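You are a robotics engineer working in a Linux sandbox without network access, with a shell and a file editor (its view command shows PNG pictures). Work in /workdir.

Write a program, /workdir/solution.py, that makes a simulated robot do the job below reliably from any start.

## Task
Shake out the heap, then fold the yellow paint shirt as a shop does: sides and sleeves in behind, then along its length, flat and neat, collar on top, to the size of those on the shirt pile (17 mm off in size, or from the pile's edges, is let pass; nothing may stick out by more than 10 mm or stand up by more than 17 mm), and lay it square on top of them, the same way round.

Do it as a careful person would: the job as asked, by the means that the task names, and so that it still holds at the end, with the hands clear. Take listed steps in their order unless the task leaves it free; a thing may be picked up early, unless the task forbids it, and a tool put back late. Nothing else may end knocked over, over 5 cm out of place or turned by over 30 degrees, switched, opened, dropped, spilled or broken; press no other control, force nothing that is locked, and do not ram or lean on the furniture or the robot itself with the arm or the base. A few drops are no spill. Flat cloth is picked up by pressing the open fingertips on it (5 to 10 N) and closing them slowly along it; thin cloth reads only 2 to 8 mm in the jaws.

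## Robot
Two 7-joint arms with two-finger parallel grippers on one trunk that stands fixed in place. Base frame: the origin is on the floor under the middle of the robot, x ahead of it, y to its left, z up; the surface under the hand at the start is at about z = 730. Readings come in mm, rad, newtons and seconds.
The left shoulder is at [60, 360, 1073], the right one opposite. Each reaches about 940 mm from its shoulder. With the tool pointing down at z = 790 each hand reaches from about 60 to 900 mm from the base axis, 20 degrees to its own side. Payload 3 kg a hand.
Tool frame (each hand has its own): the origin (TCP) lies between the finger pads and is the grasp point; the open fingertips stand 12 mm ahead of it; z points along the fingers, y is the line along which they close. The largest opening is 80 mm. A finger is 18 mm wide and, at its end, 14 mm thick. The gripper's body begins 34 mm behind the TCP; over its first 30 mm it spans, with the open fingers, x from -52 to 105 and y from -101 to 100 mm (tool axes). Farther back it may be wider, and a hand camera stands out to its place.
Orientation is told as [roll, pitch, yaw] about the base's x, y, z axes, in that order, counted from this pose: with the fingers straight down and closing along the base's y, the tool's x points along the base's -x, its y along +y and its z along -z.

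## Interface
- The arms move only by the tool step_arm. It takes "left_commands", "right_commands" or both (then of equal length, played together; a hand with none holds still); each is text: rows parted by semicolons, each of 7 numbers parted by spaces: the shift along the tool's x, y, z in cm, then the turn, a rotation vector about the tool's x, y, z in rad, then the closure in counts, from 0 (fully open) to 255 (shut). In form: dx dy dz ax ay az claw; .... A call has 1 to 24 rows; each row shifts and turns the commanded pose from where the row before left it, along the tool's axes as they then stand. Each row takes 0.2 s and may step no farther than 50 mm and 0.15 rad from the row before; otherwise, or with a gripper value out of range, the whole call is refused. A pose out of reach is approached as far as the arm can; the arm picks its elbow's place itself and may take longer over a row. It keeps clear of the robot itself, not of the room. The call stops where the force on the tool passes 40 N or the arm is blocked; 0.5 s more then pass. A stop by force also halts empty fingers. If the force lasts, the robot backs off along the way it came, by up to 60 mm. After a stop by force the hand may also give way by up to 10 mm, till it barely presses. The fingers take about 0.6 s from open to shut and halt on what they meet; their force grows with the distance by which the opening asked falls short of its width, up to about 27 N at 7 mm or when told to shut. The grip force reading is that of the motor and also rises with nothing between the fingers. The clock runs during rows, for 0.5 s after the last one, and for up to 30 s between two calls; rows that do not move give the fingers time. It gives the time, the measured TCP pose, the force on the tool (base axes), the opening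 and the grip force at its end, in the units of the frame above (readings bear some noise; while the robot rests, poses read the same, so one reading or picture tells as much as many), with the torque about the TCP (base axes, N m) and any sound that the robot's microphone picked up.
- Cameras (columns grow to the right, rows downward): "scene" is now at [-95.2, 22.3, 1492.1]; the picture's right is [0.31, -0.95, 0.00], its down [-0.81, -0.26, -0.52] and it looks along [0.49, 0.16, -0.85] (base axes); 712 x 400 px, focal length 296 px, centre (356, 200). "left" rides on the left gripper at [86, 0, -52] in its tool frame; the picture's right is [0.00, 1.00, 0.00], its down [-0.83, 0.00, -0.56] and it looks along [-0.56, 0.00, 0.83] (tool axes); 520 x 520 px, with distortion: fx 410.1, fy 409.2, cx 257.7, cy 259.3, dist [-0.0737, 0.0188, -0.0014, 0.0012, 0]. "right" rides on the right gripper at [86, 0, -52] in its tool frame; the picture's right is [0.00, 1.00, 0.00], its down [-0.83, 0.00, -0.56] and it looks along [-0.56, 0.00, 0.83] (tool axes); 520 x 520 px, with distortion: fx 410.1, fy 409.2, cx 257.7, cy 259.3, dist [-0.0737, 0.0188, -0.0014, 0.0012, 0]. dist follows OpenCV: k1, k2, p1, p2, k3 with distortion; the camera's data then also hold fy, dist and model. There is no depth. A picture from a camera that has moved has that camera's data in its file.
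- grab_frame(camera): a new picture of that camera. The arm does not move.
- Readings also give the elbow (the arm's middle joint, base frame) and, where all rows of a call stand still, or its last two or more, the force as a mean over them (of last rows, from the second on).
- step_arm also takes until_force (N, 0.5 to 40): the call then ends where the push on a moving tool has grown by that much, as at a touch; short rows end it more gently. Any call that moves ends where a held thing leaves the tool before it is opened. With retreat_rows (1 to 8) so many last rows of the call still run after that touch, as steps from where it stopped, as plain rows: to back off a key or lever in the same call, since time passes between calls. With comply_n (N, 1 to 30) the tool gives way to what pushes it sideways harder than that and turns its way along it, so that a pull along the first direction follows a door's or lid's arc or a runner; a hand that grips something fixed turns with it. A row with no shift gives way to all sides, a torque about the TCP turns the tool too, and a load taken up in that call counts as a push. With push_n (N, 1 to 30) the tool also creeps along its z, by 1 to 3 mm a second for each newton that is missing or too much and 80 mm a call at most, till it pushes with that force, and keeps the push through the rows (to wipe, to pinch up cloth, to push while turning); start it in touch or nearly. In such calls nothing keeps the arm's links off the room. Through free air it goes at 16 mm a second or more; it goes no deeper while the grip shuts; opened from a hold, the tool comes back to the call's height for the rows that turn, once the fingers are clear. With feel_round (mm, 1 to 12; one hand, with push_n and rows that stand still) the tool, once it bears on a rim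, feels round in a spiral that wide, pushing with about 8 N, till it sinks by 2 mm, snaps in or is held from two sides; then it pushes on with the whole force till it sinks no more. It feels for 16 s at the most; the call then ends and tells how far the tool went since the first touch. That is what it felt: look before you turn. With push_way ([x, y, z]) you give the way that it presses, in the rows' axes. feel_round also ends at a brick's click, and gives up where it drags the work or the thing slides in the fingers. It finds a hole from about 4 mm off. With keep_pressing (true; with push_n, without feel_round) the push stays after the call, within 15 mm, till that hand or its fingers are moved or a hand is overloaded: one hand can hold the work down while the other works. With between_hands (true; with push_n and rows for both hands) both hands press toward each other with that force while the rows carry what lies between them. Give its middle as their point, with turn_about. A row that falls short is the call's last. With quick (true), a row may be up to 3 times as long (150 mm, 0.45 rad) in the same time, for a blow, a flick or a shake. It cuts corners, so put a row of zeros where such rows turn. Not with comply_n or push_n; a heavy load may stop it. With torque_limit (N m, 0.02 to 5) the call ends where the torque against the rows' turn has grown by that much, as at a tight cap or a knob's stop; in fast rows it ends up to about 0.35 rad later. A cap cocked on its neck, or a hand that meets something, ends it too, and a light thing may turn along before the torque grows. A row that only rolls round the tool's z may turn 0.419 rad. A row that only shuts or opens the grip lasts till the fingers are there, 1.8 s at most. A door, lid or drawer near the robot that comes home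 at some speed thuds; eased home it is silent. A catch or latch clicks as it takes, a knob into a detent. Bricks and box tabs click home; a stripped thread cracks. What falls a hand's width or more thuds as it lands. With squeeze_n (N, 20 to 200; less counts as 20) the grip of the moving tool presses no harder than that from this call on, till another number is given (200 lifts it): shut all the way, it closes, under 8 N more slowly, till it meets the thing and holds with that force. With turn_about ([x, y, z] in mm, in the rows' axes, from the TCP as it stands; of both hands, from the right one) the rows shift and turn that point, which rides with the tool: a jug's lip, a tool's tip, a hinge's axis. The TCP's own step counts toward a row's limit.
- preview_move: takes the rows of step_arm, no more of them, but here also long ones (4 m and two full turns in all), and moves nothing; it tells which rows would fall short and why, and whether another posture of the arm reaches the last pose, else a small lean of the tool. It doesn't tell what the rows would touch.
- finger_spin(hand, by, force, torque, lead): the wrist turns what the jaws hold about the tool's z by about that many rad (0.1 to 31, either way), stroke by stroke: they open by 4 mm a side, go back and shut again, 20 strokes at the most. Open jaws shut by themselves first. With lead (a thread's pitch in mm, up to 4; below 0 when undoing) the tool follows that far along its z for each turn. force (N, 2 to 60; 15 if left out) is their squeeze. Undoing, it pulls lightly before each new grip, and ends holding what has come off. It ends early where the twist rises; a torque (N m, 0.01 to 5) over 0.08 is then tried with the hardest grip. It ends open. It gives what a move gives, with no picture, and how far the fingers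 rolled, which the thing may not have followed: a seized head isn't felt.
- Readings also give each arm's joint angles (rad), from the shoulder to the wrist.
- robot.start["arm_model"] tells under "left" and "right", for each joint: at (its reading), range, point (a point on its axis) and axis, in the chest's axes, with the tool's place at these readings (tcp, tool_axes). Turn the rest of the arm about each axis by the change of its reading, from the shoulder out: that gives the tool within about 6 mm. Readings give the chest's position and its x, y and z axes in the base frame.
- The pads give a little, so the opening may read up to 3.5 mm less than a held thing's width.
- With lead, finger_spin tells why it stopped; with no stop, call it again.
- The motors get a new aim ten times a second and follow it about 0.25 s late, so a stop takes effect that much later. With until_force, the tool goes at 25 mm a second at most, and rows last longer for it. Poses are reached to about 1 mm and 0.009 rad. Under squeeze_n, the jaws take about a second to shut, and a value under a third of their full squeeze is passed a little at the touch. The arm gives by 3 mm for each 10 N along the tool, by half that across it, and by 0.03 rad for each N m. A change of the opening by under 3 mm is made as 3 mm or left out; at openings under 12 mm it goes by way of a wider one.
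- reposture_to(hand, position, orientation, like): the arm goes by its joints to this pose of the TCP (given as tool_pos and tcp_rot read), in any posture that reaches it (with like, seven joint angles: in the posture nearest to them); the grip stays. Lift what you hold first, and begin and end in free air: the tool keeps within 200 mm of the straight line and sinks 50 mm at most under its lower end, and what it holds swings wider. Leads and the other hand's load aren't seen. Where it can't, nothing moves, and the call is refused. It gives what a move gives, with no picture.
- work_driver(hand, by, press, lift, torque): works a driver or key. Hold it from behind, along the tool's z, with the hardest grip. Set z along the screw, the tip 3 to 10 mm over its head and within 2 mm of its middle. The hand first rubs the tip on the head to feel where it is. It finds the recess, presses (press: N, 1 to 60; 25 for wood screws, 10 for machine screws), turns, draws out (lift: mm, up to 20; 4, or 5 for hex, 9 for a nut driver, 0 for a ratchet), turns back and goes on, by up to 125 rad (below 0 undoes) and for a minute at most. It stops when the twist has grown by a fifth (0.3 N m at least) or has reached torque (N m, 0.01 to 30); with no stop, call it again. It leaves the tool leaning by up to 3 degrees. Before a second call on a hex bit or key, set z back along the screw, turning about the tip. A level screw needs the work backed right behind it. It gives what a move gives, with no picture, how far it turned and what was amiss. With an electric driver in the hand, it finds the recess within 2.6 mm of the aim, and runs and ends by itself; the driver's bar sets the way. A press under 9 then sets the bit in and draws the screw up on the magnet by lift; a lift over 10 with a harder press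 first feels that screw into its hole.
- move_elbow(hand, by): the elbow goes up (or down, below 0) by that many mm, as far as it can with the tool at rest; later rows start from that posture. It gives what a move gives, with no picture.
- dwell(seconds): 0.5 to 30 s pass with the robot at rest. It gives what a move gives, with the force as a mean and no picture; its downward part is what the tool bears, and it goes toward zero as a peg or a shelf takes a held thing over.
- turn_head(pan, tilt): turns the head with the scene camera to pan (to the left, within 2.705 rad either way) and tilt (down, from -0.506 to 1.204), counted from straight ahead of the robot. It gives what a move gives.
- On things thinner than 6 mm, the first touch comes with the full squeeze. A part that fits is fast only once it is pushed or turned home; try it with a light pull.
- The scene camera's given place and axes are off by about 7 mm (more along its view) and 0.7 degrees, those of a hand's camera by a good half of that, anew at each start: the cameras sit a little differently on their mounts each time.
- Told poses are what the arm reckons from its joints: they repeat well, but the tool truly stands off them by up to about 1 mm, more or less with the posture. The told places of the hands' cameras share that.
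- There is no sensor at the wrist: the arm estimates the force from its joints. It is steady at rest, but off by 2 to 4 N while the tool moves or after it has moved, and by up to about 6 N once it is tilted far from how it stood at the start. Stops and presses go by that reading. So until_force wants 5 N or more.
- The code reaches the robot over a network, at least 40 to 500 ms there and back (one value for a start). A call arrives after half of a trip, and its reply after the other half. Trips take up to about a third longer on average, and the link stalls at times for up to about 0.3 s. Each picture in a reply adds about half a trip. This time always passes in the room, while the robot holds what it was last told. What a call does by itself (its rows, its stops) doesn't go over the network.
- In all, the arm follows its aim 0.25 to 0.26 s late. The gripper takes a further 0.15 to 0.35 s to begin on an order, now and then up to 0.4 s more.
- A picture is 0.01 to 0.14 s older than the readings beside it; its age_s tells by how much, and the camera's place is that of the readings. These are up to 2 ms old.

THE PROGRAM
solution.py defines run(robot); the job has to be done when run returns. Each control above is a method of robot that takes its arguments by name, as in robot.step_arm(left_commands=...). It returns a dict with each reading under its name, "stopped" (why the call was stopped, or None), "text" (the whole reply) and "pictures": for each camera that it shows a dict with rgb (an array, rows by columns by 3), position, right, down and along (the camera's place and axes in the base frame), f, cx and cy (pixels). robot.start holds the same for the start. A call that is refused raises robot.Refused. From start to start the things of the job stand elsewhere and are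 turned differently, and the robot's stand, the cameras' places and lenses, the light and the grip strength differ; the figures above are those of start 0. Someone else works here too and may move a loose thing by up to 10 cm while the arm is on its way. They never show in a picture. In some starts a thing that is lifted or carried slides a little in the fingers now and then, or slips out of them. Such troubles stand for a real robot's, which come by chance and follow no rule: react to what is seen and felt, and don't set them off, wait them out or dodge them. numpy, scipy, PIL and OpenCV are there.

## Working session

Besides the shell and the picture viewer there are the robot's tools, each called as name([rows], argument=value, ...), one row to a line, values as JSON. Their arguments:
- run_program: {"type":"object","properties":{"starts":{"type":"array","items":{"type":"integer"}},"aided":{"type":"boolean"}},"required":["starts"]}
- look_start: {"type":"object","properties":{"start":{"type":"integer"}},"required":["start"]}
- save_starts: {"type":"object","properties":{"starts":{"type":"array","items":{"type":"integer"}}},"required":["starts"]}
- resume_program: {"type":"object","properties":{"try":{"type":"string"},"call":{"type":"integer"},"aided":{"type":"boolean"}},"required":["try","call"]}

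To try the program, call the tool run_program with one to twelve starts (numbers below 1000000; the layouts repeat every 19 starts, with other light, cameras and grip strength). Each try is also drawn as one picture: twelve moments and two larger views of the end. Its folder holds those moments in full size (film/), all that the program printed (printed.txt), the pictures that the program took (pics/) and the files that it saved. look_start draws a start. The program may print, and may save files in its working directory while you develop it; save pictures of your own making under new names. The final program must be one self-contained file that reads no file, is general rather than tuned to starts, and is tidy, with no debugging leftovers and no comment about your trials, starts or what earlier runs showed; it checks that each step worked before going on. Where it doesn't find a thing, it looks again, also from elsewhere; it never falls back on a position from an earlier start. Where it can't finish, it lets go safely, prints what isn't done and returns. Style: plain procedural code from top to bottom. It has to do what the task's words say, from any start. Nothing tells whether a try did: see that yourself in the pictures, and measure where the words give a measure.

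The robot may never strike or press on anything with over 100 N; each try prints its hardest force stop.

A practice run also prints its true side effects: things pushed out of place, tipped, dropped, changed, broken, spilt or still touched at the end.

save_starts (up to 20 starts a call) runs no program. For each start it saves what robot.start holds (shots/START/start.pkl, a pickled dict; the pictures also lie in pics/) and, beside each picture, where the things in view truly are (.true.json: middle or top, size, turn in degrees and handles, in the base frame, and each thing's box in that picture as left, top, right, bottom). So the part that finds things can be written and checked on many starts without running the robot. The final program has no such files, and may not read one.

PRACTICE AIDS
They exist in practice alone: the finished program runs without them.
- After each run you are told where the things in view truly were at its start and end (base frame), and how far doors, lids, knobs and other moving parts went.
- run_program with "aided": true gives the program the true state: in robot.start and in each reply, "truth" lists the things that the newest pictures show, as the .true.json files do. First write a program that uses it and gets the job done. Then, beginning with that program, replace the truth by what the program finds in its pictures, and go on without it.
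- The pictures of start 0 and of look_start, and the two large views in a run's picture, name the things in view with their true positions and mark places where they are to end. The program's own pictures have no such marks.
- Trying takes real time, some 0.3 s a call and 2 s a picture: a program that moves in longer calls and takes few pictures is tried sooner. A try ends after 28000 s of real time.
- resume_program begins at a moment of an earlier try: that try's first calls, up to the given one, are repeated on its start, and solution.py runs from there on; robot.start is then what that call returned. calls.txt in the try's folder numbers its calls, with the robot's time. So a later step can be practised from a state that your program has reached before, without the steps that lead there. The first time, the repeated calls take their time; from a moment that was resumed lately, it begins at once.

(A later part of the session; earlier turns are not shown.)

```bash
cd /workdir; cat src/c_see.py src/d_look.py; cat dev/judge.py
```

```text
# ---------------------------------------------------------------- pictures

def on_plane(picture, pixels, z):
    """Where the rays through these pixels meet the level plane at z."""
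    lens = np.array([[picture['f'], 0, picture['cx']], [0, picture.get('fy', picture['f']), picture['cy']], [0, 0, 1]])
    flat = cv2.undistortPoints(np.asarray(pixels, float).reshape(-1, 1, 2), lens,
                               np.array(picture.get('dist', np.zeros(5)), float))[:, 0]
    rays = flat[:, :1] * picture['right'] + flat[:, 1:] * picture['down'] + picture['along']
    return (picture['position'] + rays * ((z - picture['position'][2]) / rays[:, 2:]))[:, :2]


def project(picture, points):
    """Pixels of points; those that the lens can't show get a pixel outside the picture."""
    local = (points - picture['position']) @ np.column_stack([picture['right'], picture['down'], picture['along']])
    depth = np.maximum(local[..., 2], 1e-3)
    x, y = local[..., 0] / depth, local[..., 1] / depth
    k1, k2, p1, p2, k3 = picture.get('dist', np.zeros(5))
    r2 = x * x + y * y
    radial = 1 + r2 * (k1 + r2 * (k2 + r2 * k3))
    column = (x * radial + 2 * p1 * x * y + p2 * (r2 + 2 * x * x)) * picture['f'] + picture['cx']
    row = (y * radial + p1 * (r2 + 2 * y * y) + 2 * p2 * x * y) * picture.get('fy', picture['f']) + picture['cy']
    return np.where((r2 < 3)[..., None], np.stack([column, row], -1), -9).astype(np.float32)


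def balanced(picture):
    """The picture's colours as fractions of the bare table's."""
    rgb = cv2.GaussianBlur(picture['rgb'].astype(np.float32), (0, 0), 0.7)
    sample = rgb[::4, ::4].reshape(-1, 3)
    pale = sample[np.ptp(sample, axis=1) < 0.35 * sample.max(1)]
    if len(pale) < 200:
        pale = sample
    return rgb / np.median(pale[pale[:, 2] >= np.median(pale[:, 2])], axis=0)


def clear_of_fingers(picture):
    """Mask of the pixels that the camera's own fingers don't cover."""
    clear = np.ones(picture['rgb'].shape[:2], np.uint8)
    if 'opening' in picture:
        half = picture['opening'] / 2
        for side in (1, -1):
            finger = np.array([(x, side * (half + y), z) for x, y, z in (
                (13, -4, 16), (13, 19, 16), (-13, -4, 16), (-13, 19, 16),
                (15, -4, -20), (15, 32, -20), (-15, -4, -20), (-15, 32, -20))])
            pixels = project(picture, picture['tool'][0] + finger @ picture['tool'][1].T)
            cv2.fillConvexPoly(clear, cv2.convexHull(pixels.astype(np.int32)), 0)
    return clear


def from_above(picture, corner, size, z):
    """The plane at z as a map of 1 mm cells (column x, row y, from corner), and which cells were seen."""
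    x, y = np.meshgrid(np.linspace(-2, size[0] + 1, size[0] // 4 + 2), np.linspace(-2, size[1] + 1, size[1] // 4 + 2))
    pixels = project(picture, np.dstack([x + corner[0], y + corner[1], np.full_like(x, z)]))
    column, row = np.meshgrid((np.arange(size[0]) + 2) / (x[0, 1] + 2), (np.arange(size[1]) + 2) / (y[1, 0] + 2))
    pixels = cv2.remap(pixels, column.astype(np.float32), row.astype(np.float32), cv2.INTER_LINEAR)
    seen = cv2.remap(clear_of_fingers(picture), pixels, None, cv2.INTER_NEAREST)
    seen = cv2.erode(seen, np.ones((9, 9), np.uint8)) > 0
    return cv2.remap(balanced(picture), pixels, None, cv2.INTER_LINEAR), seen


def is_yellow(colours):
    red, green, blue = np.moveaxis(colours, -1, 0)
    return (blue < 0.56 * red) & (green > 0.6 * red) & (green < 1.05 * red) & (red > 0.15)


def disc(diameter):
    return cv2.getStructuringElement(cv2.MORPH_ELLIPSE, (diameter, diameter))


def largest_patch(mask, clean=5):
    """The mask's largest patch, filled, and its outline; (zeros, None) if there is none."""
    mask = cv2.morphologyEx(mask.astype(np.uint8), cv2.MORPH_CLOSE, disc(clean))
    mask = cv2.morphologyEx(mask, cv2.MORPH_OPEN, disc(clean))
    outlines = cv2.findContours(mask, cv2.RETR_EXTERNAL, cv2.CHAIN_APPROX_NONE)[0]
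    patch = np.zeros_like(mask)
    if not outlines:
        return patch, None
    outline = max(outlines, key=cv2.contourArea)
    cv2.drawContours(patch, [outline], 0, 1, -1)
    return patch, outline[:, 0].astype(float)


def evenly(line, spacing=2.0):
    """A closed line, sampled at even steps."""
    line = np.vstack([line, line[:1]])
    run = np.concatenate([[0], np.cumsum(distance(line[1:], line[:-1]))])
    steps = np.arange(0, run[-1], spacing)
    return np.column_stack([np.interp(steps, run, line[:, 0]), np.interp(steps, run, line[:, 1])])


def map_cloth(pictures, middle, z, size=(760, 840)):
    """The yellow cloth's footprint: what all of the pictures agree on. None if there is no such cloth."""
    corner = np.round(np.subtract(middle, np.divide(size, 2)))
    maps = [from_above(picture, corner, size, z) for picture in pictures]
    seen = np.any([shown for _, shown in maps], axis=0)
    yellow = seen & np.all([is_yellow(colours) | ~shown for colours, shown in maps], axis=0)
    patch, outline = largest_patch(yellow)
    if patch.sum() < 5000:
        return None
    blots = cv2.morphologyEx(cv2.erode(patch, disc(13)) & ~yellow, cv2.MORPH_OPEN, disc(5))
    cut_off = np.sum((cv2.dilate(patch, disc(7)) > 0) & ~seen)
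    outline = evenly(cv2.approxPolyDP(outline.astype(np.float32), 1.0, True)[:, 0] + corner)
    return SimpleNamespace(corner=corner, level=z, maps=maps, seen=seen, patch=patch, outline=outline, whole=cut_off < 60,
                           area=int(patch.sum()), blots=int(blots.sum()),
                           middle=np.argwhere(patch).mean(0)[::-1] + corner)


# ---------------------------------------------------------------- reading the shirt

def outline_corners(outline):
    """Indices of the outline's outward corners."""
    before, after = outline - np.roll(outline, 16, 0), np.roll(outline, -16, 0) - outline
    bend = np.arctan2(before[:, 0] * after[:, 1] - before[:, 1] * after[:, 0], (before * after).sum(1))
    bend *= np.sign(bend.sum())
    nearby = np.max([np.roll(bend, k) for k in range(-15, 16)], axis=0)
    return np.flatnonzero((bend > 0.7) & (bend == nearby))


def stitch_depth(cloth, edge, inward):
    """How clearly a dark line runs along inside this stretch of the outline, as a hem's stitching does."""
    points = (edge[:, None] + np.arange(3, 27)[:, None] * inward - cloth.corner).astype(np.float32)
    best = 0.0
    for colours, shown in cloth.maps:
        valid = cv2.remap(shown.astype(np.uint8), points, None, cv2.INTER_NEAREST).all(1)
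        shade = np.log(cv2.remap(colours[..., 0], points, None, cv2.INTER_LINEAR)[valid] + 0.01)
        dips = np.minimum(shade[:, :-8], shade[:, 8:]) - shade[:, 4:-4]
        pieces = [dips[k:k + 15].mean(0).max() for k in range(0, len(dips) - 14, 15)]
        if len(pieces) >= 3:
            best = max(best, np.median(pieces))
    return best


def straight_edges(cloth):
    """Stretches of the outline that could be the hem, the likeliest first."""
    outline, edges = cloth.outline, []
    corners = outline_corners(outline)
    for first in corners:
        for last in corners:
            edge = np.roll(outline, -first, 0)[:(last - first) % len(outline) + 1]
            length = distance(edge[0], edge[-1])
            if not 1.4 * HEM_CORNER[1] < length < 2.2 * HEM_CORNER[1] or 2 * len(edge) > 1.25 * length:
                continue
            along, middle = unit(edge[-1] - edge[0]), (edge[0] + edge[-1]) / 2
            inward = left_of(along) * np.sign(left_of(along) @ (cloth.middle - middle))
            bulge = np.abs((edge - middle) @ inward).max()
            sides = unit(outline[first - 30] - edge[0]), unit(outline[(last + 30) % len(outline)] - edge[-1])
            skew = sum(np.arccos(np.clip(side @ inward, -1, 1)) for side in sides)
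            stitch = stitch_depth(cloth, edge[8:-8], inward)
            score = min(stitch, 0.06) / 0.03 - bulge / 25 - skew - abs(length - 2 * HEM_CORNER[1]) / 60
            edges.append(SimpleNamespace(ends=edge[[0, -1]], middle=middle, inward=inward, stitch=stitch, score=score))
    return sorted(edges, key=lambda edge: -edge.score)


def across_of(shirt):
    """The way across a shirt; it is the robot's left where the collar points at the robot."""
    return -left_of(shirt.axis)


def to_table(shirt, along, across):
    """The point that lies so far from the shirt's hem and so far across from its middle line."""
    return shirt.hem + np.multiply.outer(along, shirt.axis) + np.multiply.outer(across, across_of(shirt))


def to_shirt(shirt, points):
    return (points - shirt.hem) @ np.column_stack([shirt.axis, across_of(shirt)])


def fit_body(cloth, edge):
    """Lays the body's pattern on the outline, starting from this edge as the hem."""
    stretches = ((0, 0), HEM_CORNER), (HEM_CORNER, np.subtract(ARMPIT, (35, 0))), (SHOULDER_SEAM, COLLAR_TIP)
    half = np.vstack([np.linspace(a, b, int(distance(a, b) / 10)) for a, b in stretches])
    pattern = np.vstack([half, half * [1, -1]])
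    tree = cKDTree(cloth.outline)

    def placed(x):
        return SimpleNamespace(hem=x[:2], axis=np.array([np.cos(x[2] / 300), np.sin(x[2] / 300)]))

    def misses(x):
        return tree.query(to_table(placed(x), *pattern.T))[0]

    first = [*edge.middle, 300 * np.arctan2(edge.inward[1], edge.inward[0])]
    fit = least_squares(misses, first, loss='soft_l1', f_scale=4, diff_step=None, x_scale=10, max_nfev=40)
    shirt = placed(fit.x)
    shirt.miss, shirt.worst = np.mean(fit.fun), np.percentile(fit.fun, 95)
    return shirt


# ---------------------------------------------------------------- looking

def remounted(picture, offset):
    """The picture with its camera shifted and turned on its mount (turns in 1/500 rad)."""
    axes = np.column_stack([picture['right'], picture['down'], picture['along']])
    right, down, along = (axes @ turn(offset[3:] / 500)).T
    return {**picture, 'position': picture['position'] + axes @ offset[:3], 'right': right, 'down': down, 'along': along}


def picture_from(camera, reply=None):
    picture = (reply or call('grab_frame', camera=camera))['pictures'][camera]
    if camera in HANDS:
        picture = {**picture, 'tool': pose(camera), 'opening': now.reading[camera + '_width']}
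    return remounted(picture, now.mount.get(camera, np.zeros(6)))


def paint_spots(picture):
    """Pixels of the small dark spots on the bare table."""
    rgb = picture['rgb']
    ground = cv2.medianBlur(rgb, 31).astype(np.float32) + 4
    dark = (1 - (cv2.GaussianBlur(rgb.astype(np.float32), (0, 0), 1.0) + 4) / ground).max(2)
    grey = ground.mean(2)
    bare = (grey > 0.55 * np.percentile(grey, 70)) & (np.ptp(ground, axis=2) < 0.3 * grey)
    bare = cv2.erode(bare.astype(np.uint8), np.ones((25, 25), np.uint8), borderValue=0)
    count, labels, boxes, middles = cv2.connectedComponentsWithStats((dark > 0.13).astype(np.uint8))
    spots = []
    for label in range(1, count):
        x, y, wide, high, area = boxes[label]
        if 4 <= area <= 300 and max(wide, high) < 2.5 * min(wide, high) and bare[int(middles[label, 1]), int(middles[label, 0])]:
            weight = np.where(labels[y:y + high, x:x + wide] == label, dark[y:y + high, x:x + wide] - 0.1, 0)
            spots.append([x + np.average(np.arange(wide), weights=weight.sum(0)),
                          y + np.average(np.arange(high), weights=weight.sum(1))])
    return np.array(spots)


def calibrate():
    """Finds how the hand cameras sit on their mounts, from the table's spots seen in several poses."""
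    shots = [(hand, picture_from(hand, now.robot.start)) for hand in HANDS]
    for height, span, heading, lean in ((320, 420, 2.97, 0.0), (190, 400, 1.57, 0.1), (270, 330, 0.57, 0.2)):
        cameras = {hand: np.array([np.cos(heading), side * np.sin(heading)]) for hand, side in SIDE.items()}
        move({hand: (at_height((620, side * span / 2 - 50), height), facing(cameras[hand], lean * cameras[hand]))
              for hand, side in SIDE.items()})
        shots += [(hand, picture_from(hand)) for hand in HANDS]
    shots = [(HANDS.index(hand), picture, paint_spots(picture)) for hand, picture in shots]
    shots = [shot for shot in shots if len(shot[2])]

    def spots_on_table(x):
        return [on_plane(remounted(picture, x[6 * k:6 * k + 6]), spots, TABLE + x[12]) for k, picture, spots in shots]

    def misses(x):
        spots = spots_on_table(x)
        return np.concatenate([(spots[i][a] - spots[j][b]).ravel() for i, j, a, b in pairs] + [x[:12] / 4, x[12:]])

    offsets = np.zeros(13)
    for gate in (18, 8, 3):
        found, pairs = spots_on_table(offsets), []
        for i in range(len(found)):
            for j in range(i):
                gaps = distance(found[i][:, None], found[j])
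                a, b = np.arange(len(gaps)), gaps.argmin(1)
                same = (gaps[a, b] < gate) & (gaps.argmin(0)[b] == a)
                pairs.append((i, j, a[same], b[same]))
        offsets = least_squares(misses, offsets, loss='soft_l1', f_scale=gate / 6).x
    now.mount = {'left': offsets[:6], 'right': offsets[6:12]}


def hands_up(x=560.0, y=0.0):
    """Raises both hands over the work lane and shuts them."""
    goals = abreast(x, 420, 400, inward=-0.25)
    for hand in sorted(HANDS, key=lambda hand: SIDE[hand] * (now.aim[hand][0][1] - now.lane)):
        unwind(hand, goals[hand][0] + [0, y, 0], goals[hand][1])
    if any(now.opening.values()):
        set_opening(HANDS, 0)


def look(height=PLY):
    """The shirt's footprint, whose rim is about so high, seen from above with both hand cameras."""
    others = [(430, 0), (620, 0), (480, -170), (480, 60), (620, -170)]
    x, y = 560, 0
    for _ in range(7):
        hands_up(x, y)
        cloth = map_cloth([picture_from(hand) for hand in HANDS], (x, now.lane + y), TABLE + height)
        if cloth and cloth.whole:
            return cloth
        if cloth and distance(cloth.middle, (x, now.lane + y)) > 40:
            x, y = np.clip(cloth.middle - [0, now.lane], (400, -200), (620, 60))
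        elif others:
            x, y = others.pop(0)
    raise Setback('the yellow shirt is not in sight')


def survey(cloth, pile):
    """Finds the table's front edge, and a work lane that leaves room beside the pile and what stands on the left."""
    shade = np.max([np.where(shown, colours.min(2), 0) for colours, shown in cloth.maps], axis=0)
    dark = cloth.seen & (shade < 0.6) & (cv2.dilate(cloth.patch, disc(61)) == 0)
    off_table = np.flatnonzero(dark.sum(0) > 0.6 * cloth.seen.sum(0) + 10)
    off_table = off_table[off_table + cloth.corner[0] < cloth.middle[0]]
    edge = off_table.max() if len(off_table) else 0
    now.front = cloth.corner[0] + edge
    things = cv2.morphologyEx(dark[:, edge + 25:].astype(np.uint8), cv2.MORPH_OPEN, disc(11))
    ys = np.flatnonzero(things.sum(1) > 15) + cloth.corner[1]
    pile_edge = pile.middle[1] + np.abs(pile.axis[::-1]) @ (pile.length, pile.width) / 2
    now.lane = float(np.clip(min(ys[ys > 100].min(initial=400) - 270, max(pile_edge + 275, -50)), -70, 0))


def spot_pile():
    """Roughly where the pile is: a shirt-sized coloured patch, not yellow, amid bare table."""
    corner, size = np.array([200, -900]), (1000, 1500)
    for pan, tilt in ((-0.3, 0.85), (-0.7, 0.8), (0.1, 0.75), (-0.3, 1.05)):
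        call('turn_head', pan=pan, tilt=tilt)
        colours, seen = from_above(picture_from('scene'), corner, size, TABLE + 35)
        vivid = seen & (np.ptp(colours, axis=2) > 0.35 * colours.max(2)) & (colours.max(2) > 0.15) & ~is_yellow(colours)
        vivid = cv2.morphologyEx(vivid.astype(np.uint8), cv2.MORPH_OPEN, disc(15))
        count, labels, boxes, middles = cv2.connectedComponentsWithStats(vivid)
        for label in sorted(range(1, count), key=lambda label: -boxes[label, 4]):
            if 20000 < boxes[label, 4] < 90000:
                patch = (labels == label).astype(np.uint8)
                rim = cv2.dilate(patch, np.ones((101, 101))) > cv2.dilate(patch, np.ones((61, 61)))
                if np.mean(colours[rim].min(1) > 0.55) > 0.7:
                    return middles[label] + corner
    raise Setback('the shirt pile is not in sight')


def pile_pictures(middle):
    """Two pictures of this place from above, with the right hand's camera."""
    forward = np.clip((distance(middle, SHOULDER['right']) - 560) / 500, 0, 0.45)
    pictures = []
    for outward in np.interp(middle[1], (-420, -220), (0.35, 0.1)) + np.array([0, 0.45]):
        rotation = facing((0, -1), (forward, -outward))
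        camera = at_height(middle + [0, 45], 40) - 400 * rotation @ CAMERA_LOOKS
        move({'right': (camera - rotation @ CAMERA_AT, rotation, 0)})
        pictures.append(picture_from('right'))
    return pictures


def top_height(pictures, middle):
    """The height over the table at which the two pictures of this place agree best."""
    def agreement(height):
        details = []
        for picture in pictures:
            shade = np.log(from_above(picture, middle - 70, (140, 140), TABLE + height)[0] + 0.05)
            details.append(unit((shade - cv2.GaussianBlur(shade, (0, 0), 6)).ravel()))
        return details[0] @ details[1]

    rough = max(np.arange(10, 110, 5), key=agreement)
    return float(max(np.arange(rough - 4, rough + 5), key=agreement))


def box_round(outline, way):
    """The least rectangle round an outline; its axis is the side that points most nearly this way."""
    middle, sizes, degrees = cv2.minAreaRect(outline.astype(np.float32))
    side = np.array([np.cos(np.radians(degrees)), np.sin(np.radians(degrees))])
    choices = [(side, *sizes), (-side, *sizes), (left_of(side), *sizes[::-1]), (-left_of(side), *sizes[::-1])]
    axis, length, width = max(choices, key=lambda choice: choice[0] @ way if way is not None else choice[1])
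    return SimpleNamespace(middle=np.array(middle), axis=axis, length=length, width=width)


def read_pile(pictures, rough):
    """The top shirt's rectangle, with its axis toward the collar, and its height."""
    height = top_height(pictures, rough)
    corner = np.round(rough) - 220
    maps = [from_above(picture, corner, (440, 440), TABLE + height - 6) for picture in pictures]
    top = np.any([seen for _, seen in maps], axis=0)
    for colours, seen in maps:
        tint = colours / (colours.sum(2, keepdims=True) + 0.02)
        own = np.median(tint[170:270, 170:270], axis=(0, 1))
        top &= (distance(tint, own) < 0.5 * distance(own, 1 / 3)) | ~seen
    patch, outline = largest_patch(top, 7)
    if outline is None or not 20000 < patch.sum() < 80000:
        return None
    pile = box_round(outline + corner, None)
    pile.height = height
    # The collar's seams show as dark lines in the plain cloth.
    plain = cv2.erode(patch & top, disc(15)) > 0
    seams = np.mean([cv2.morphologyEx(cv2.GaussianBlur(np.log(colours.sum(2) + 0.05), (0, 0), 1), cv2.MORPH_BLACKHAT, disc(9))
                     for colours, _ in maps], axis=0)[plain]
    along = (np.argwhere(plain)[:, ::-1] + corner - pile.middle) @ pile.axis
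    ahead, behind = (np.mean(seams[way * along > 0.2 * pile.length] ** 2) for way in (1, -1))
    if behind > ahead:
        pile.axis = -pile.axis
    return pile if patch.sum() > 0.84 * pile.length * pile.width else None


def measure_pile(expected=None):
    """Measures the pile; where it isn't at the expected place, the head looks for it."""
    for _ in range(3):
        rough = spot_pile() if expected is None else expected
        pile = read_pile(pile_pictures(rough), rough)
        if pile:
            return pile
        expected = None
        hands_up()
    raise Setback('the shirt pile could not be measured')


"""usage: judge.py out run start:x,y,turn ... : last look at the pile against the purple shirt's true end place"""
import sys,re
exec(open('/workdir/dev/hmap.py').read().split("if __name__=='__main__':\n    cols")[0])
POLY=np.array([(-114.5,94.5),(80,94.5),(114.5,55),(114.5,-55),(80,-94.5),(-114.5,-94.5)])
out,run=sys.argv[1:3]; ims=[]
for arg in sys.argv[3:]:
    s,t=arg.split(':'); x,y,yaw=map(float,t.split(',')); d=f'/workdir/runs/{run}_start{s}'
    D=pickle.load(open(sorted(glob.glob(d+'/*_pile.pkl'),key=lambda f:int(f.split('/')[-1].split('_')[0]))[-1],'rb'))
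    a=np.radians(yaw+90); ax=np.array([np.cos(a),np.sin(a)]); ac=np.array([-ax[1],ax[0]]); Q=POLY@np.array([ax,ac]); mid=np.array([x,y])
    c=ns['map_cloth'](D[0],mid,783,(440,440)); p=(c.outline-mid)@np.column_stack([ax,ac]); b=ns['box_round'](p,np.array([1.,0]))
    ov=np.array([p[:,0].max()-114.5,-p[:,0].min()-114.5,p[:,1].max()-94.5,-p[:,1].min()-94.5])
    w=[np.ptp(p[np.abs(p[:,0]-u)<4,1]) for u in (p[:,0].min()+25,0,p[:,0].max()-45)]
    own=[l[12:].strip() for l in open(d+'/log.txt') if l.startswith('RES inspect')]
    print(s,'over c/f/l/r',np.round(ov),f'box {b.length:.0f}x{b.width:.0f} {np.degrees(np.arctan2(b.axis[1],b.axis[0])):.0f}deg','w',np.round(w),'own',own[0],own[-1])
    im=top(D[0],mid,786,(400,400),k=0); M=cv2.getRotationMatrix2D((200,200),-np.degrees(a),1); im=cv2.warpAffine(im,M,(400,400))[50:350,70:330].copy()
    cv2.rectangle(im,(130-94,150-114),(130+94,150+114),(0,0,255),1); cv2.putText(im,s,(3,14),0,0.5,(255,0,0),1); ims.append(im)
while len(ims)>6 and len(ims)%6: ims.append(ims[0]*0)
Image.fromarray(np.vstack([np.hstack(ims[i:i+6]) for i in range(0,len(ims),6)])).save(out)
```

run_program(starts=[100,105,106,109,112,113,114,115,117,120,127,130])

```text
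start 100: the program ran to its end; ended at 374 s after 211 calls; force stops 0; side effects: none; picture: runs/035_start100/film.png
truly, at the start (base frame, mm): yellow paint shirt middle [391.0, 127.0, 762.0], its own corners (two of the hem, then the upper outer ends) [[312.0, 123.0, 731.0], [384.0, 132.0, 731.0], [440.0, 29.0, 731.0], [336.0, 204.0, 731.0]], the middle of its top edge [475.0, 105.0, 735.0], 20% lying open; laundry tray middle [637.0, 504.0, 755.0], turned 1.0 degrees
truly, at the end (base frame, mm): yellow paint shirt middle [541.0, -437.0, 784.0], its own corners (two of the hem, then the upper outer ends) [[628.0, -426.0, 777.0], [630.0, -468.0, 775.0], [577.0, -413.0, 781.0], [567.0, -472.0, 787.0]], the middle of its top edge [655.0, -442.0, 773.0], 28% lying open; folded purple paint shirt middle [551.0, -441.0, 761.0], turned -96.0 degrees; folded teal paint shirt middle [549.0, -453.0, 740.0], turned -99.0 degrees

start 105: the program ran to its end; ended at 395 s after 222 calls; force stops 0; side effects: none; picture: runs/035_start105/film.png
truly, at the start (base frame, mm): yellow paint shirt middle [391.0, 77.0, 762.0], its own corners (two of the hem, then the upper outer ends) [[312.0, 73.0, 731.0], [384.0, 82.0, 731.0], [440.0, -21.0, 731.0], [336.0, 154.0, 731.0]], the middle of its top edge [475.0, 55.0, 735.0], 20% lying open; laundry tray middle [643.0, 429.0, 755.0], turned 9.0 degrees
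truly, at the end (base frame, mm): yellow paint shirt middle [602.0, -477.0, 783.0], its own corners (two of the hem, then the upper outer ends) [[679.0, -495.0, 781.0], [685.0, -537.0, 780.0], [663.0, -460.0, 781.0], [629.0, -531.0, 788.0]], the middle of its top edge [713.0, -507.0, 773.0], 27% lying open; folded purple paint shirt middle [618.0, -482.0, 761.0], turned -106.0 degrees; folded teal paint shirt middle [613.0, -489.0, 740.0], turned -108.0 degrees; laundry tray middle [643.0, 429.0, 755.0], turned 9.0 degrees

start 106: the program ran to its end; ended at 372 s after 210 calls; force stops 0; side effects: none; picture: runs/035_start106/film.png
truly, at the start (base frame, mm): yellow paint shirt middle [391.0, 127.0, 762.0], its own corners (two of the hem, then the upper outer ends) [[312.0, 123.0, 731.0], [384.0, 132.0, 731.0], [440.0, 29.0, 731.0], [336.0, 204.0, 731.0]], the middle of its top edge [475.0, 105.0, 735.0], 20% lying open; laundry tray middle [662.0, 495.0, 755.0], turned -5.0 degrees
truly, at the end (base frame, mm): yellow paint shirt middle [621.0, -415.0, 784.0], its own corners (two of the hem, then the upper outer ends) [[695.0, -360.0, 777.0], [714.0, -417.0, 775.0], [654.0, -371.0, 788.0], [656.0, -442.0, 785.0]], the middle of its top edge [731.0, -369.0, 773.0], 28% lying open; folded purple paint shirt middle [639.0, -412.0, 761.0], turned -72.0 degrees; folded teal paint shirt middle [640.0, -415.0, 740.0], turned -74.0 degrees

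start 109: the program ran to its end; ended at 382 s after 206 calls; force stops 0; side effects: none; picture: runs/035_start109/film.png
truly, at the start (base frame, mm): yellow paint shirt middle [391.0, 77.0, 762.0], its own corners (two of the hem, then the upper outer ends) [[312.0, 73.0, 731.0], [384.0, 82.0, 731.0], [440.0, -21.0, 731.0], [336.0, 154.0, 731.0]], the middle of its top edge [475.0, 55.0, 735.0], 20% lying open; laundry tray middle [567.0, 446.0, 755.0], turned 3.0 degrees
truly, at the end (base frame, mm): yellow paint shirt middle [667.0, -501.0, 783.0], its own corners (two of the hem, then the upper outer ends) [[766.0, -475.0, 774.0], [741.0, -533.0, 777.0], [693.0, -452.0, 781.0], [717.0, -543.0, 792.0]], the middle of its top edge [789.0, -508.0, 773.0], 27% lying open; folded purple paint shirt middle [680.0, -497.0, 761.0], turned -90.0 degrees; folded teal paint shirt middle [679.0, -504.0, 740.0], turned -92.0 degrees; laundry tray middle [567.0, 446.0, 755.0], turned 3.0 degrees

start 112: the program ran to its end; ended at 382 s after 219 calls; force stops 0; side effects: none; picture: runs/035_start112/film.png
truly, at the start (base frame, mm): yellow paint shirt middle [391.0, 27.0, 762.0], its own corners (two of the hem, then the upper outer ends) [[312.0, 23.0, 731.0], [384.0, 32.0, 731.0], [440.0, -71.0, 731.0], [336.0, 104.0, 731.0]], the middle of its top edge [475.0, 5.0, 735.0], 20% lying open; laundry tray middle [664.0, 403.0, 755.0], turned -6.0 degrees; folded purple paint shirt middle [507.0, -568.0, 761.0], turned -65.0 degrees
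truly, at the end (base frame, mm): yellow paint shirt middle [501.0, -559.0, 784.0], its own corners (two of the hem, then the upper outer ends) [[567.0, -514.0, 778.0], [594.0, -562.0, 774.0], [529.0, -518.0, 788.0], [547.0, -595.0, 796.0]], the middle of its top edge [603.0, -498.0, 773.0], 28% lying open; folded purple paint shirt middle [520.0, -553.0, 761.0], turned -69.0 degrees; folded teal paint shirt middle [521.0, -558.0, 740.0], turned -71.0 degrees; laundry tray middle [664.0, 403.0, 755.0], turned -6.0 degrees
Not done: the shirt does not lie square on the pile

start 113: the program ran to its end; ended at 362 s after 211 calls; force stops 0; side effects: none; picture: runs/035_start113/film.png
truly, at the start (base frame, mm): yellow paint shirt middle [441.0, 127.0, 762.0], its own corners (two of the hem, then the upper outer ends) [[362.0, 123.0, 731.0], [434.0, 132.0, 731.0], [490.0, 29.0, 731.0], [386.0, 204.0, 731.0]], the middle of its top edge [525.0, 105.0, 735.0], 20% lying open
truly, at the end (base frame, mm): yellow paint shirt middle [609.0, -465.0, 785.0], its own corners (two of the hem, then the upper outer ends) [[686.0, -477.0, 778.0], [698.0, -499.0, 775.0], [654.0, -453.0, 790.0], [642.0, -483.0, 791.0]], the middle of its top edge [720.0, -478.0, 773.0], 26% lying open; folded purple paint shirt middle [622.0, -474.0, 761.0], turned -100.0 degrees; folded teal paint shirt middle [619.0, -485.0, 740.0], turned -102.0 degrees

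start 114: the program ran to its end; ended at 427 s after 217 calls; force stops 0; side effects: none; picture: runs/035_start114/film.png
truly, at the start (base frame, mm): yellow paint shirt middle [385.0, 59.0, 762.0], its own corners (two of the hem, then the upper outer ends) [[464.0, 63.0, 731.0], [392.0, 54.0, 731.0], [336.0, 157.0, 731.0], [440.0, -18.0, 731.0]], the middle of its top edge [301.0, 81.0, 735.0], 20% lying open; laundry tray middle [623.0, 414.0, 755.0], turned -12.0 degrees
truly, at the end (base frame, mm): yellow paint shirt middle [652.0, -524.0, 784.0], its own corners (two of the hem, then the upper outer ends) [[722.0, -506.0, 776.0], [736.0, -551.0, 773.0], [683.0, -486.0, 781.0], [697.0, -573.0, 789.0]], the middle of its top edge [774.0, -508.0, 773.0], 26% lying open; folded purple paint shirt middle [670.0, -524.0, 761.0], turned -83.0 degrees; folded teal paint shirt middle [671.0, -526.0, 740.0], turned -85.0 degrees; laundry tray middle [623.0, 414.0, 755.0], turned -12.0 degrees

start 115: the program ran to its end; ended at 359 s after 217 calls; force stops 0; side effects: none; picture: runs/035_start115/film.png
truly, at the start (base frame, mm): yellow paint shirt middle [441.0, 77.0, 762.0], its own corners (two of the hem, then the upper outer ends) [[362.0, 73.0, 731.0], [434.0, 82.0, 731.0], [490.0, -21.0, 731.0], [386.0, 154.0, 731.0]], the middle of its top edge [525.0, 55.0, 735.0], 20% lying open; laundry tray middle [647.0, 418.0, 755.0], turned -15.0 degrees; folded purple paint shirt middle [656.0, -439.0, 761.0], turned -59.0 degrees; folded teal paint shirt middle [658.0, -450.0, 740.0], turned -61.0 degrees
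truly, at the end (base frame, mm): yellow paint shirt middle [641.0, -431.0, 785.0], its own corners (two of the hem, then the upper outer ends) [[682.0, -382.0, 773.0], [702.0, -413.0, 775.0], [685.0, -382.0, 778.0], [716.0, -438.0, 783.0]], the middle of its top edge [745.0, -364.0, 773.0], 29% lying open; folded purple paint shirt middle [651.0, -433.0, 761.0], turned -59.0 degrees; folded teal paint shirt middle [652.0, -442.0, 740.0], turned -61.0 degrees; laundry tray middle [647.0, 418.0, 755.0], turned -15.0 degrees
Not done: the shirt does not lie square on the pile

start 117: the program ran to its end; ended at 390 s after 219 calls; force stops 0; side effects: none; picture: runs/035_start117/film.png
truly, at the start (base frame, mm): yellow paint shirt middle [485.0, 9.0, 762.0], its own corners (two of the hem, then the upper outer ends) [[564.0, 13.0, 731.0], [492.0, 4.0, 731.0], [436.0, 107.0, 731.0], [540.0, -68.0, 731.0]], the middle of its top edge [401.0, 31.0, 735.0], 20% lying open; laundry tray middle [727.0, 397.0, 755.0], turned 5.0 degrees; folded purple paint shirt middle [726.0, -529.0, 761.0], turned -56.0 degrees; folded teal paint shirt middle [728.0, -540.0, 740.0], turned -59.0 degrees
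truly, at the end (base frame, mm): yellow paint shirt middle [714.0, -528.0, 784.0], its own corners (two of the hem, then the upper outer ends) [[769.0, -470.0, 776.0], [806.0, -528.0, 774.0], [714.0, -485.0, 785.0], [769.0, -553.0, 795.0]], the middle of its top edge [821.0, -468.0, 772.0], 29% lying open; folded purple paint shirt middle [721.0, -521.0, 761.0], turned -58.0 degrees; folded teal paint shirt middle [722.0, -530.0, 740.0], turned -60.0 degrees

start 120: the program ran to its end; ended at 393 s after 214 calls; force stops 0; side effects: none; picture: runs/035_start120/film.png
truly, at the start (base frame, mm): yellow paint shirt middle [441.0, 27.0, 762.0], its own corners (two of the hem, then the upper outer ends) [[362.0, 23.0, 731.0], [434.0, 32.0, 731.0], [490.0, -71.0, 731.0], [386.0, 104.0, 731.0]], the middle of its top edge [525.0, 5.0, 735.0], 20% lying open; laundry tray middle [669.0, 366.0, 755.0], turned 13.0 degrees
truly, at the end (base frame, mm): yellow paint shirt middle [727.0, -493.0, 783.0], its own corners (two of the hem, then the upper outer ends) [[804.0, -443.0, 788.0], [826.0, -498.0, 780.0], [756.0, -442.0, 781.0], [765.0, -529.0, 787.0]], the middle of its top edge [840.0, -469.0, 773.0], 27% lying open; folded purple paint shirt middle [739.0, -493.0, 761.0], turned -81.0 degrees; folded teal paint shirt middle [740.0, -493.0, 740.0], turned -83.0 degrees; laundry tray middle [669.0, 366.0, 755.0], turned 13.0 degrees

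start 127: the program ran to its end; ended at 362 s after 208 calls; force stops 0; side effects: none; picture: runs/035_start127/film.png
truly, at the start (base frame, mm): yellow paint shirt middle [491.0, 27.0, 762.0], its own corners (two of the hem, then the upper outer ends) [[412.0, 23.0, 731.0], [484.0, 31.0, 731.0], [540.0, -71.0, 731.0], [436.0, 104.0, 731.0]], the middle of its top edge [575.0, 5.0, 735.0], 20% lying open; laundry tray middle [749.0, 381.0, 755.0], turned -5.0 degrees; folded purple paint shirt middle [662.0, -500.0, 761.0], turned -111.0 degrees; folded teal paint shirt middle [656.0, -504.0, 740.0], turned -114.0 degrees
truly, at the end (base frame, mm): yellow paint shirt middle [658.0, -491.0, 785.0], its own corners (two of the hem, then the upper outer ends) [[739.0, -514.0, 777.0], [734.0, -536.0, 779.0], [708.0, -499.0, 780.0], [662.0, -531.0, 786.0]], the middle of its top edge [764.0, -535.0, 773.0], 26% lying open; folded purple paint shirt middle [669.0, -493.0, 761.0], turned -111.0 degrees; folded teal paint shirt middle [664.0, -495.0, 740.0], turned -113.0 degrees

start 130: the program ran to its end; ended at 384 s after 220 calls; force stops 0; side effects: none; picture: runs/035_start130/film.png
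truly, at the start (base frame, mm): yellow paint shirt middle [485.0, 9.0, 762.0], its own corners (two of the hem, then the upper outer ends) [[564.0, 13.0, 731.0], [492.0, 4.0, 731.0], [436.0, 107.0, 731.0], [540.0, -68.0, 731.0]], the middle of its top edge [401.0, 31.0, 735.0], 20% lying open; laundry tray middle [688.0, 400.0, 755.0], turned -8.0 degrees
truly, at the end (base frame, mm): yellow paint shirt middle [733.0, -587.0, 783.0], its own corners (two of the hem, then the upper outer ends) [[812.0, -559.0, 778.0], [823.0, -625.0, 776.0], [772.0, -550.0, 780.0], [756.0, -623.0, 791.0]], the middle of its top edge [849.0, -567.0, 773.0], 28% lying open; folded purple paint shirt middle [741.0, -585.0, 761.0], turned -83.0 degrees; folded teal paint shirt middle [741.0, -585.0, 740.0], turned -84.0 degrees
```

```bash
cd /workdir; ls runs/035_start112 runs/035_start112/pics | head -120 | tr '\n' ' '; echo; sed -n 1,60p dev/hmap.py; cat runs/035_start112/pics/$(ls runs/035_start112/pics | grep right.json | tail -1); tail -5 runs/035_start112/calls.txt | cut -c1-200
```

```text
runs/035_start112: calls.txt film film.png pics printed.txt solution.py  runs/035_start112/pics: 000_left.json 000_left.png 000_right.json 000_right.png 000_scene.json 000_scene.png 002_left.json 002_left.png 003_right.json 003_right.png 005_left.json 005_left.png 006_right.json 006_right.png 009_left.json 009_left.png 010_right.json 010_right.png 015_left.json 015_left.png 016_right.json 016_right.png 019_scene.json 019_scene.png 021_right.json 021_right.png 023_right.json 023_right.png 027_left.json 027_left.png 028_right.json 028_right.png 030_left.json 030_left.png 031_right.json 031_right.png 051_left.json 051_left.png 052_right.json 052_right.png 054_left.json 054_left.png 055_right.json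 055_right.png 072_left.json 072_left.png 073_right.json 073_right.png 082_left.json 082_left.png 084_right.json 084_right.png 093_left.json 093_left.png 094_right.json 094_right.png 096_left.json 096_left.png 097_right.json 097_right.png 109_left.json 109_left.png 110_right.json 110_right.png 113_right.json 113_right.png 114_left.json 114_left.png 125_left.json 125_left.png 126_right.json 126_right.png 129_left.json 129_left.png 130_right.json 130_right.png 142_left.json 142_left.png 143_right.json 143_right.png 146_right.json 146_right.png 148_right.json 148_right.png 163_right.json 163_right.png 165_right.json 165_right.png 168_left.json 168_left.png 169_right.json 169_right.png 171_left.json 171_left.png 172_right.json 172_right.png 186_right.json 186_right.png 189_right.json 189_right.png 212_right.json 212_right.png 214_right.json 214_right.png 227_right.json 227_right.png 229_right.json 229_right.png 236_right.json 236_right.png 238_right.json 
"""usage: hmap.py out base pkl... : stereo height maps"""
import sys
exec(open('/workdir/dev/looks.py').read().split("if __name__")[0])
def hmap(pics,mid,z0,size=(300,260),top=62,win=6):
    corner=np.round(np.subtract(mid,np.divide(size,2))); hs=np.arange(-4,top,1.0); S=[]
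    for h in hs:
        d=[]
        for p in pics:
            s=np.log(ns['from_above'](p,corner,size,z0+h)[0].sum(2)+0.05); s=s-cv2.GaussianBlur(s,(0,0),2.5); d.append(s/np.sqrt(cv2.GaussianBlur(s*s,(0,0),3)+1e-6))
        S.append(cv2.GaussianBlur(d[0]*d[1],(0,0),win))
    S=np.array(S); return hs[S.argmax(0)],S.max(0)
if __name__=='__main__':
    cols=[]
    for f in sys.argv[3:]:
        D=pickle.load(open(f,'rb')); z0=730+float(sys.argv[2]); c=ns['map_cloth'](D[0],D[2],z0+15); mid=(c.outline.min(0)+c.outline.max(0))/2; size=(int(np.ptp(c.outline[:,0])//20*20+60),260)
        H,Q=hmap(D[0],mid,z0,size); im=top(D[0],mid,z0+20,size,k=1)
        H,Q=[np.rot90(a[::-1],1) for a in (H,Q)]; m=ns['is_yellow'](im/205.)&(Q>0.25)
        v=cv2.applyColorMap(np.clip(H*5,0,255).astype(np.uint8),cv2.COLORMAP_TURBO)[...,::-1].copy(); v[~m]=0
        for r in range(20,H.shape[0],35):
            for q in range(25,260,35):
                if m[r,q]: cv2.putText(v,f'{H[r,q]:.0f}',(q-9,r+4),0,0.4,(0,0,0),1)
        print(f[-30:],'pct 10/50/90/99',np.percentile(H[m],[10,50,90,99]),'q',round(float(np.median(Q[m])),2),[t.get('top_z') for t in D[1] or [] if 'yellow' in t['name']])
        cols.append(np.vstack([im,v]))
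    Hh=max(c.shape[0] for c in cols)
    Image.fromarray(np.hstack([np.pad(c,((0,Hh-c.shape[0]),(0,0),(0,0))) for c in cols])).save(sys.argv[1])
{"position": [504.7, -441.0, 1162.3], "right": [-1.0, 0.0008, -0.0008], "down": [0.0009, 0.9789, -0.2041], "along": [0.0007, -0.2041, -0.9789], "f": 410.1, "cx": 257.7, "cy": 259.3, "fy": 409.2, "dist": [-0.0737, 0.0188, -0.0014, 0.0012, 0], "model": "radial", "age_s": 0.033}215 378.8 s reposture_to
216 380.7 s step_arm
217 380.7 s grab_frame
218 382.2 s step_arm
219 382.2 s grab_frame
```

```bash
cd /workdir; sed -n 1,40p dev/looks.py; cat > dev/judge2.py <<'EOF'
"""usage: judge2.py out run start:x,y,turn ... : clean-build runs; last look at the pile against the purple shirt's true end place"""
import sys,re,glob,json,os,pickle
import numpy as np,cv2
from PIL import Image
from types import SimpleNamespace
ns={}; exec(''.join(open(f'/workdir/src/{f}.py').read() for f in ('a_head','b_move','c_see','d_look','e_job')),ns)
def load(f):
    p=json.load(open(f)); p={k:(np.array(v,float) if isinstance(v,list) else v) for k,v in p.items()}
    p['rgb']=np.array(Image.open(f[:-5]+'.png').convert('RGB'))
    if 'scene' not in f:
        y=p['right']; x=-0.83*p['down']-0.56*p['along']; x/=np.linalg.norm(x); R=np.column_stack([x,y,np.cross(x,y)])
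        p['tool']=(p['position']-R@ns['CAMERA_AT'],R); p['opening']=0
    return p
def mounts(d):
    if os.path.exists(d+'/mount.pkl'): return pickle.load(open(d+'/mount.pkl','rb'))
    fs={h:sorted(glob.glob(d+f'/pics/*_{h}.json'))[:4] for h in ('left','right')}
    keep=dict(ns); ns['picture_from']=lambda h,reply=None: load(fs[h].pop(0)); ns['move']=lambda *a,**k:None
    ns['now'].robot=SimpleNamespace(start=None); ns['calibrate'](); m=ns['now'].mount; ns.update(keep)
    pickle.dump(m,open(d+'/mount.pkl','wb')); return m
def pic(d,f): return ns['remounted'](load(f),mounts(d)['left' if 'left' in f else 'right'])
def pile_pairs(d):
    """pairs of right pictures with no left picture between them"""
    fs=sorted(glob.glob(d+'/pics/*.json')); out=[]; i=0
    while i<len(fs)-1:
        if 'right' in fs[i] and 'right' in fs[i+1] and 'left' not in fs[i-1] and abs(load(fs[i])['right'][0]+1)<0.12 and abs(load(fs[i+1])['right'][0]+1)<0.12: out.append(fs[i:i+2]); i+=2
        else: i+=1
    return out
def view(p,mid,a,z,size=(300,260)):
    ax=np.array([np.cos(a),np.sin(a)]); ac=np.array([-ax[1],ax[0]])
    v,u=np.meshgrid(np.arange(size[1])-size[1]/2,np.arange(size[0])-size[0]/2)
    P=mid-u[...,None]*ax-v[...,None]*ac
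    return cv2.remap(p['rgb'],ns['project'](p,np.dstack([P,np.full(size,z)])),None,cv2.INTER_LINEAR)
def measure(pics,mid,a):
    ax=np.array([np.cos(a),np.sin(a)]); ac=np.array([-ax[1],ax[0]])
    c=ns['map_cloth'](pics,mid,783,(440,440)); p=(c.outline-mid)@np.column_stack([ax,ac]); b=ns['box_round'](p,np.array([1.,0]))
    ov=np.array([p[:,0].max()-114.5,-p[:,0].min()-114.5,p[:,1].max()-94.5,-p[:,1].min()-94.5])
    return p,b,ov
if __name__=='__main__':
    out,run=sys.argv[1:3]; ims=[]
    for arg in sys.argv[3:]:
        s,t=arg.split(':'); x,y,yaw=map(float,t.split(',')); d=f'/workdir/runs/{run}_start{s}'
        pics=[pic(d,f) for f in sorted(glob.glob(d+'/pics/*_right.json'))[-2:]]
        a=np.radians(yaw+90); mid=np.array([x,y]); p,b,ov=measure(pics,mid,a)
        w=[np.ptp(p[np.abs(p[:,0]-u)<4,1]) for u in (p[:,0].min()+25,0,p[:,0].max()-45)]
        print(s,'over c/f/l/r',np.round(ov),f'box {b.length:.0f}x{b.width:.0f} {np.degrees(np.arctan2(b.axis[1],b.axis[0])):.0f}deg','w',np.round(w),open(d+'/printed.txt').read().strip()[:60])
        im=view(pics[0],mid,a,786); cv2.rectangle(im,(130-94,150-114),(130+94,150+114),(0,0,255),1); cv2.putText(im,s,(3,14),0,0.5,(255,0,0),1); ims.append(im)
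    while len(ims)>6 and len(ims)%6: ims.append(ims[0]*0)
    Image.fromarray(np.vstack([np.hstack(ims[i:i+6]) for i in range(0,len(ims),6)])).save(out)
EOF
python dev/judge2.py /tmp/j35.png 035 100:551,-441,-96 105:618,-482,-106 106:639,-412,-72 109:680,-497,-90 112:520,-553,-69 113:622,-474,-100 114:670,-524,-83 115:651,-433,-59 117:721,-521,-58 120:739,-493,-81 127:669,-493,-111 130:741,-585,-83
```

```text
"""usage: looks.py out run starts... : one row of top views per start"""
import pickle,glob,sys,cv2,numpy as np
from PIL import Image
ns={}
exec(''.join(open(f).read() for f in sorted(glob.glob('/workdir/src/[a-e]_*.py'))),ns)
def top(pics,mid,z,size=(560,520),k=None):
    corner=np.round(np.subtract(mid,np.divide(size,2)))
    m=[ns['from_above'](p,corner,size,z) for p in pics]
    if k is not None: c=m[k][0]
    else:
        w=[s[...,None]*1.0 for _,s in m]; c=sum(a*b for (a,_),b in zip(m,w))/np.maximum(sum(w),1e-3)
    return np.ascontiguousarray(np.rot90(np.clip(c*205,0,255).astype(np.uint8)[::-1],1))
if __name__=='__main__':
    out,run,scale,first=sys.argv[1],sys.argv[2],float(sys.argv[3]),int(sys.argv[4]); rows=[]
    for s in sys.argv[5:]:
        row=[]
        fs=sorted(glob.glob(f'/workdir/runs/{run}_start{s}/[0-9]*.pkl'))
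        for f in fs[first:]:
            d=pickle.load(open(f,'rb'))
            if 'look' in f:
                c=ns['map_cloth'](d[0],d[2],d[3]); im=top(d[0],c.middle if c else d[2],733,k=0)
            else: im=top(d[0],d[2],775,k=0)
            im=cv2.resize(im,None,fx=scale,fy=scale,interpolation=cv2.INTER_AREA)
            cv2.putText(im,f'{s}:{f[-11:-4]}',(3,14),0,0.5,(0,0,255),1); row.append(im)
        if row: rows.append(np.hstack(row))
    W=max(r.shape[1] for r in rows)
    Image.fromarray(np.vstack([np.pad(r,((0,0),(0,W-r.shape[1]),(0,0))) for r in rows])).save(out)
100 over c/f/l/r [2. 5. 4. 1.] box 228x195 4deg w [166. 185. 193.] 
105 over c/f/l/r [-10.  12.   2.   6.] box 229x197 2deg w [152. 183. 197.] 
106 over c/f/l/r [-4. 12.  5.  1.] box 234x195 2deg w [163. 183. 195.] 
109 over c/f/l/r [ 0.  6. -4.  3.] box 236x188 0deg w [161. 179. 186.] 
112 over c/f/l/r [-5. 15.  7. -3.] box 229x190 6deg w [169. 187. 185.] Not done: the shirt does not lie square on the pile
113 over c/f/l/r [-9.  6.  5. -3.] box 222x192 2deg w [151. 178. 190.] 
114 over c/f/l/r [ -1.   9.  -6. -13.] box 235x171 2deg w [155. 166. 168.] 
115 over c/f/l/r [12.  3.  6.  4.] box 241x199 1deg w [149. 179. 195.] Not done: the shirt does not lie square on the pile
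117 over c/f/l/r [ 2.  1. -8.  4.] box 233x184 1deg w [171. 181. 181.] 
120 over c/f/l/r [ 0.  4.  4. -5.] box 228x186 3deg w [163. 179. 186.] 
127 over c/f/l/r [ -4.   3. -13.  -6.] box 228x169 1deg w [153. 162. 168.] 
130 over c/f/l/r [-3.  2. -4. -0.] box 226x184 2deg w [158. 177. 184.] 
```

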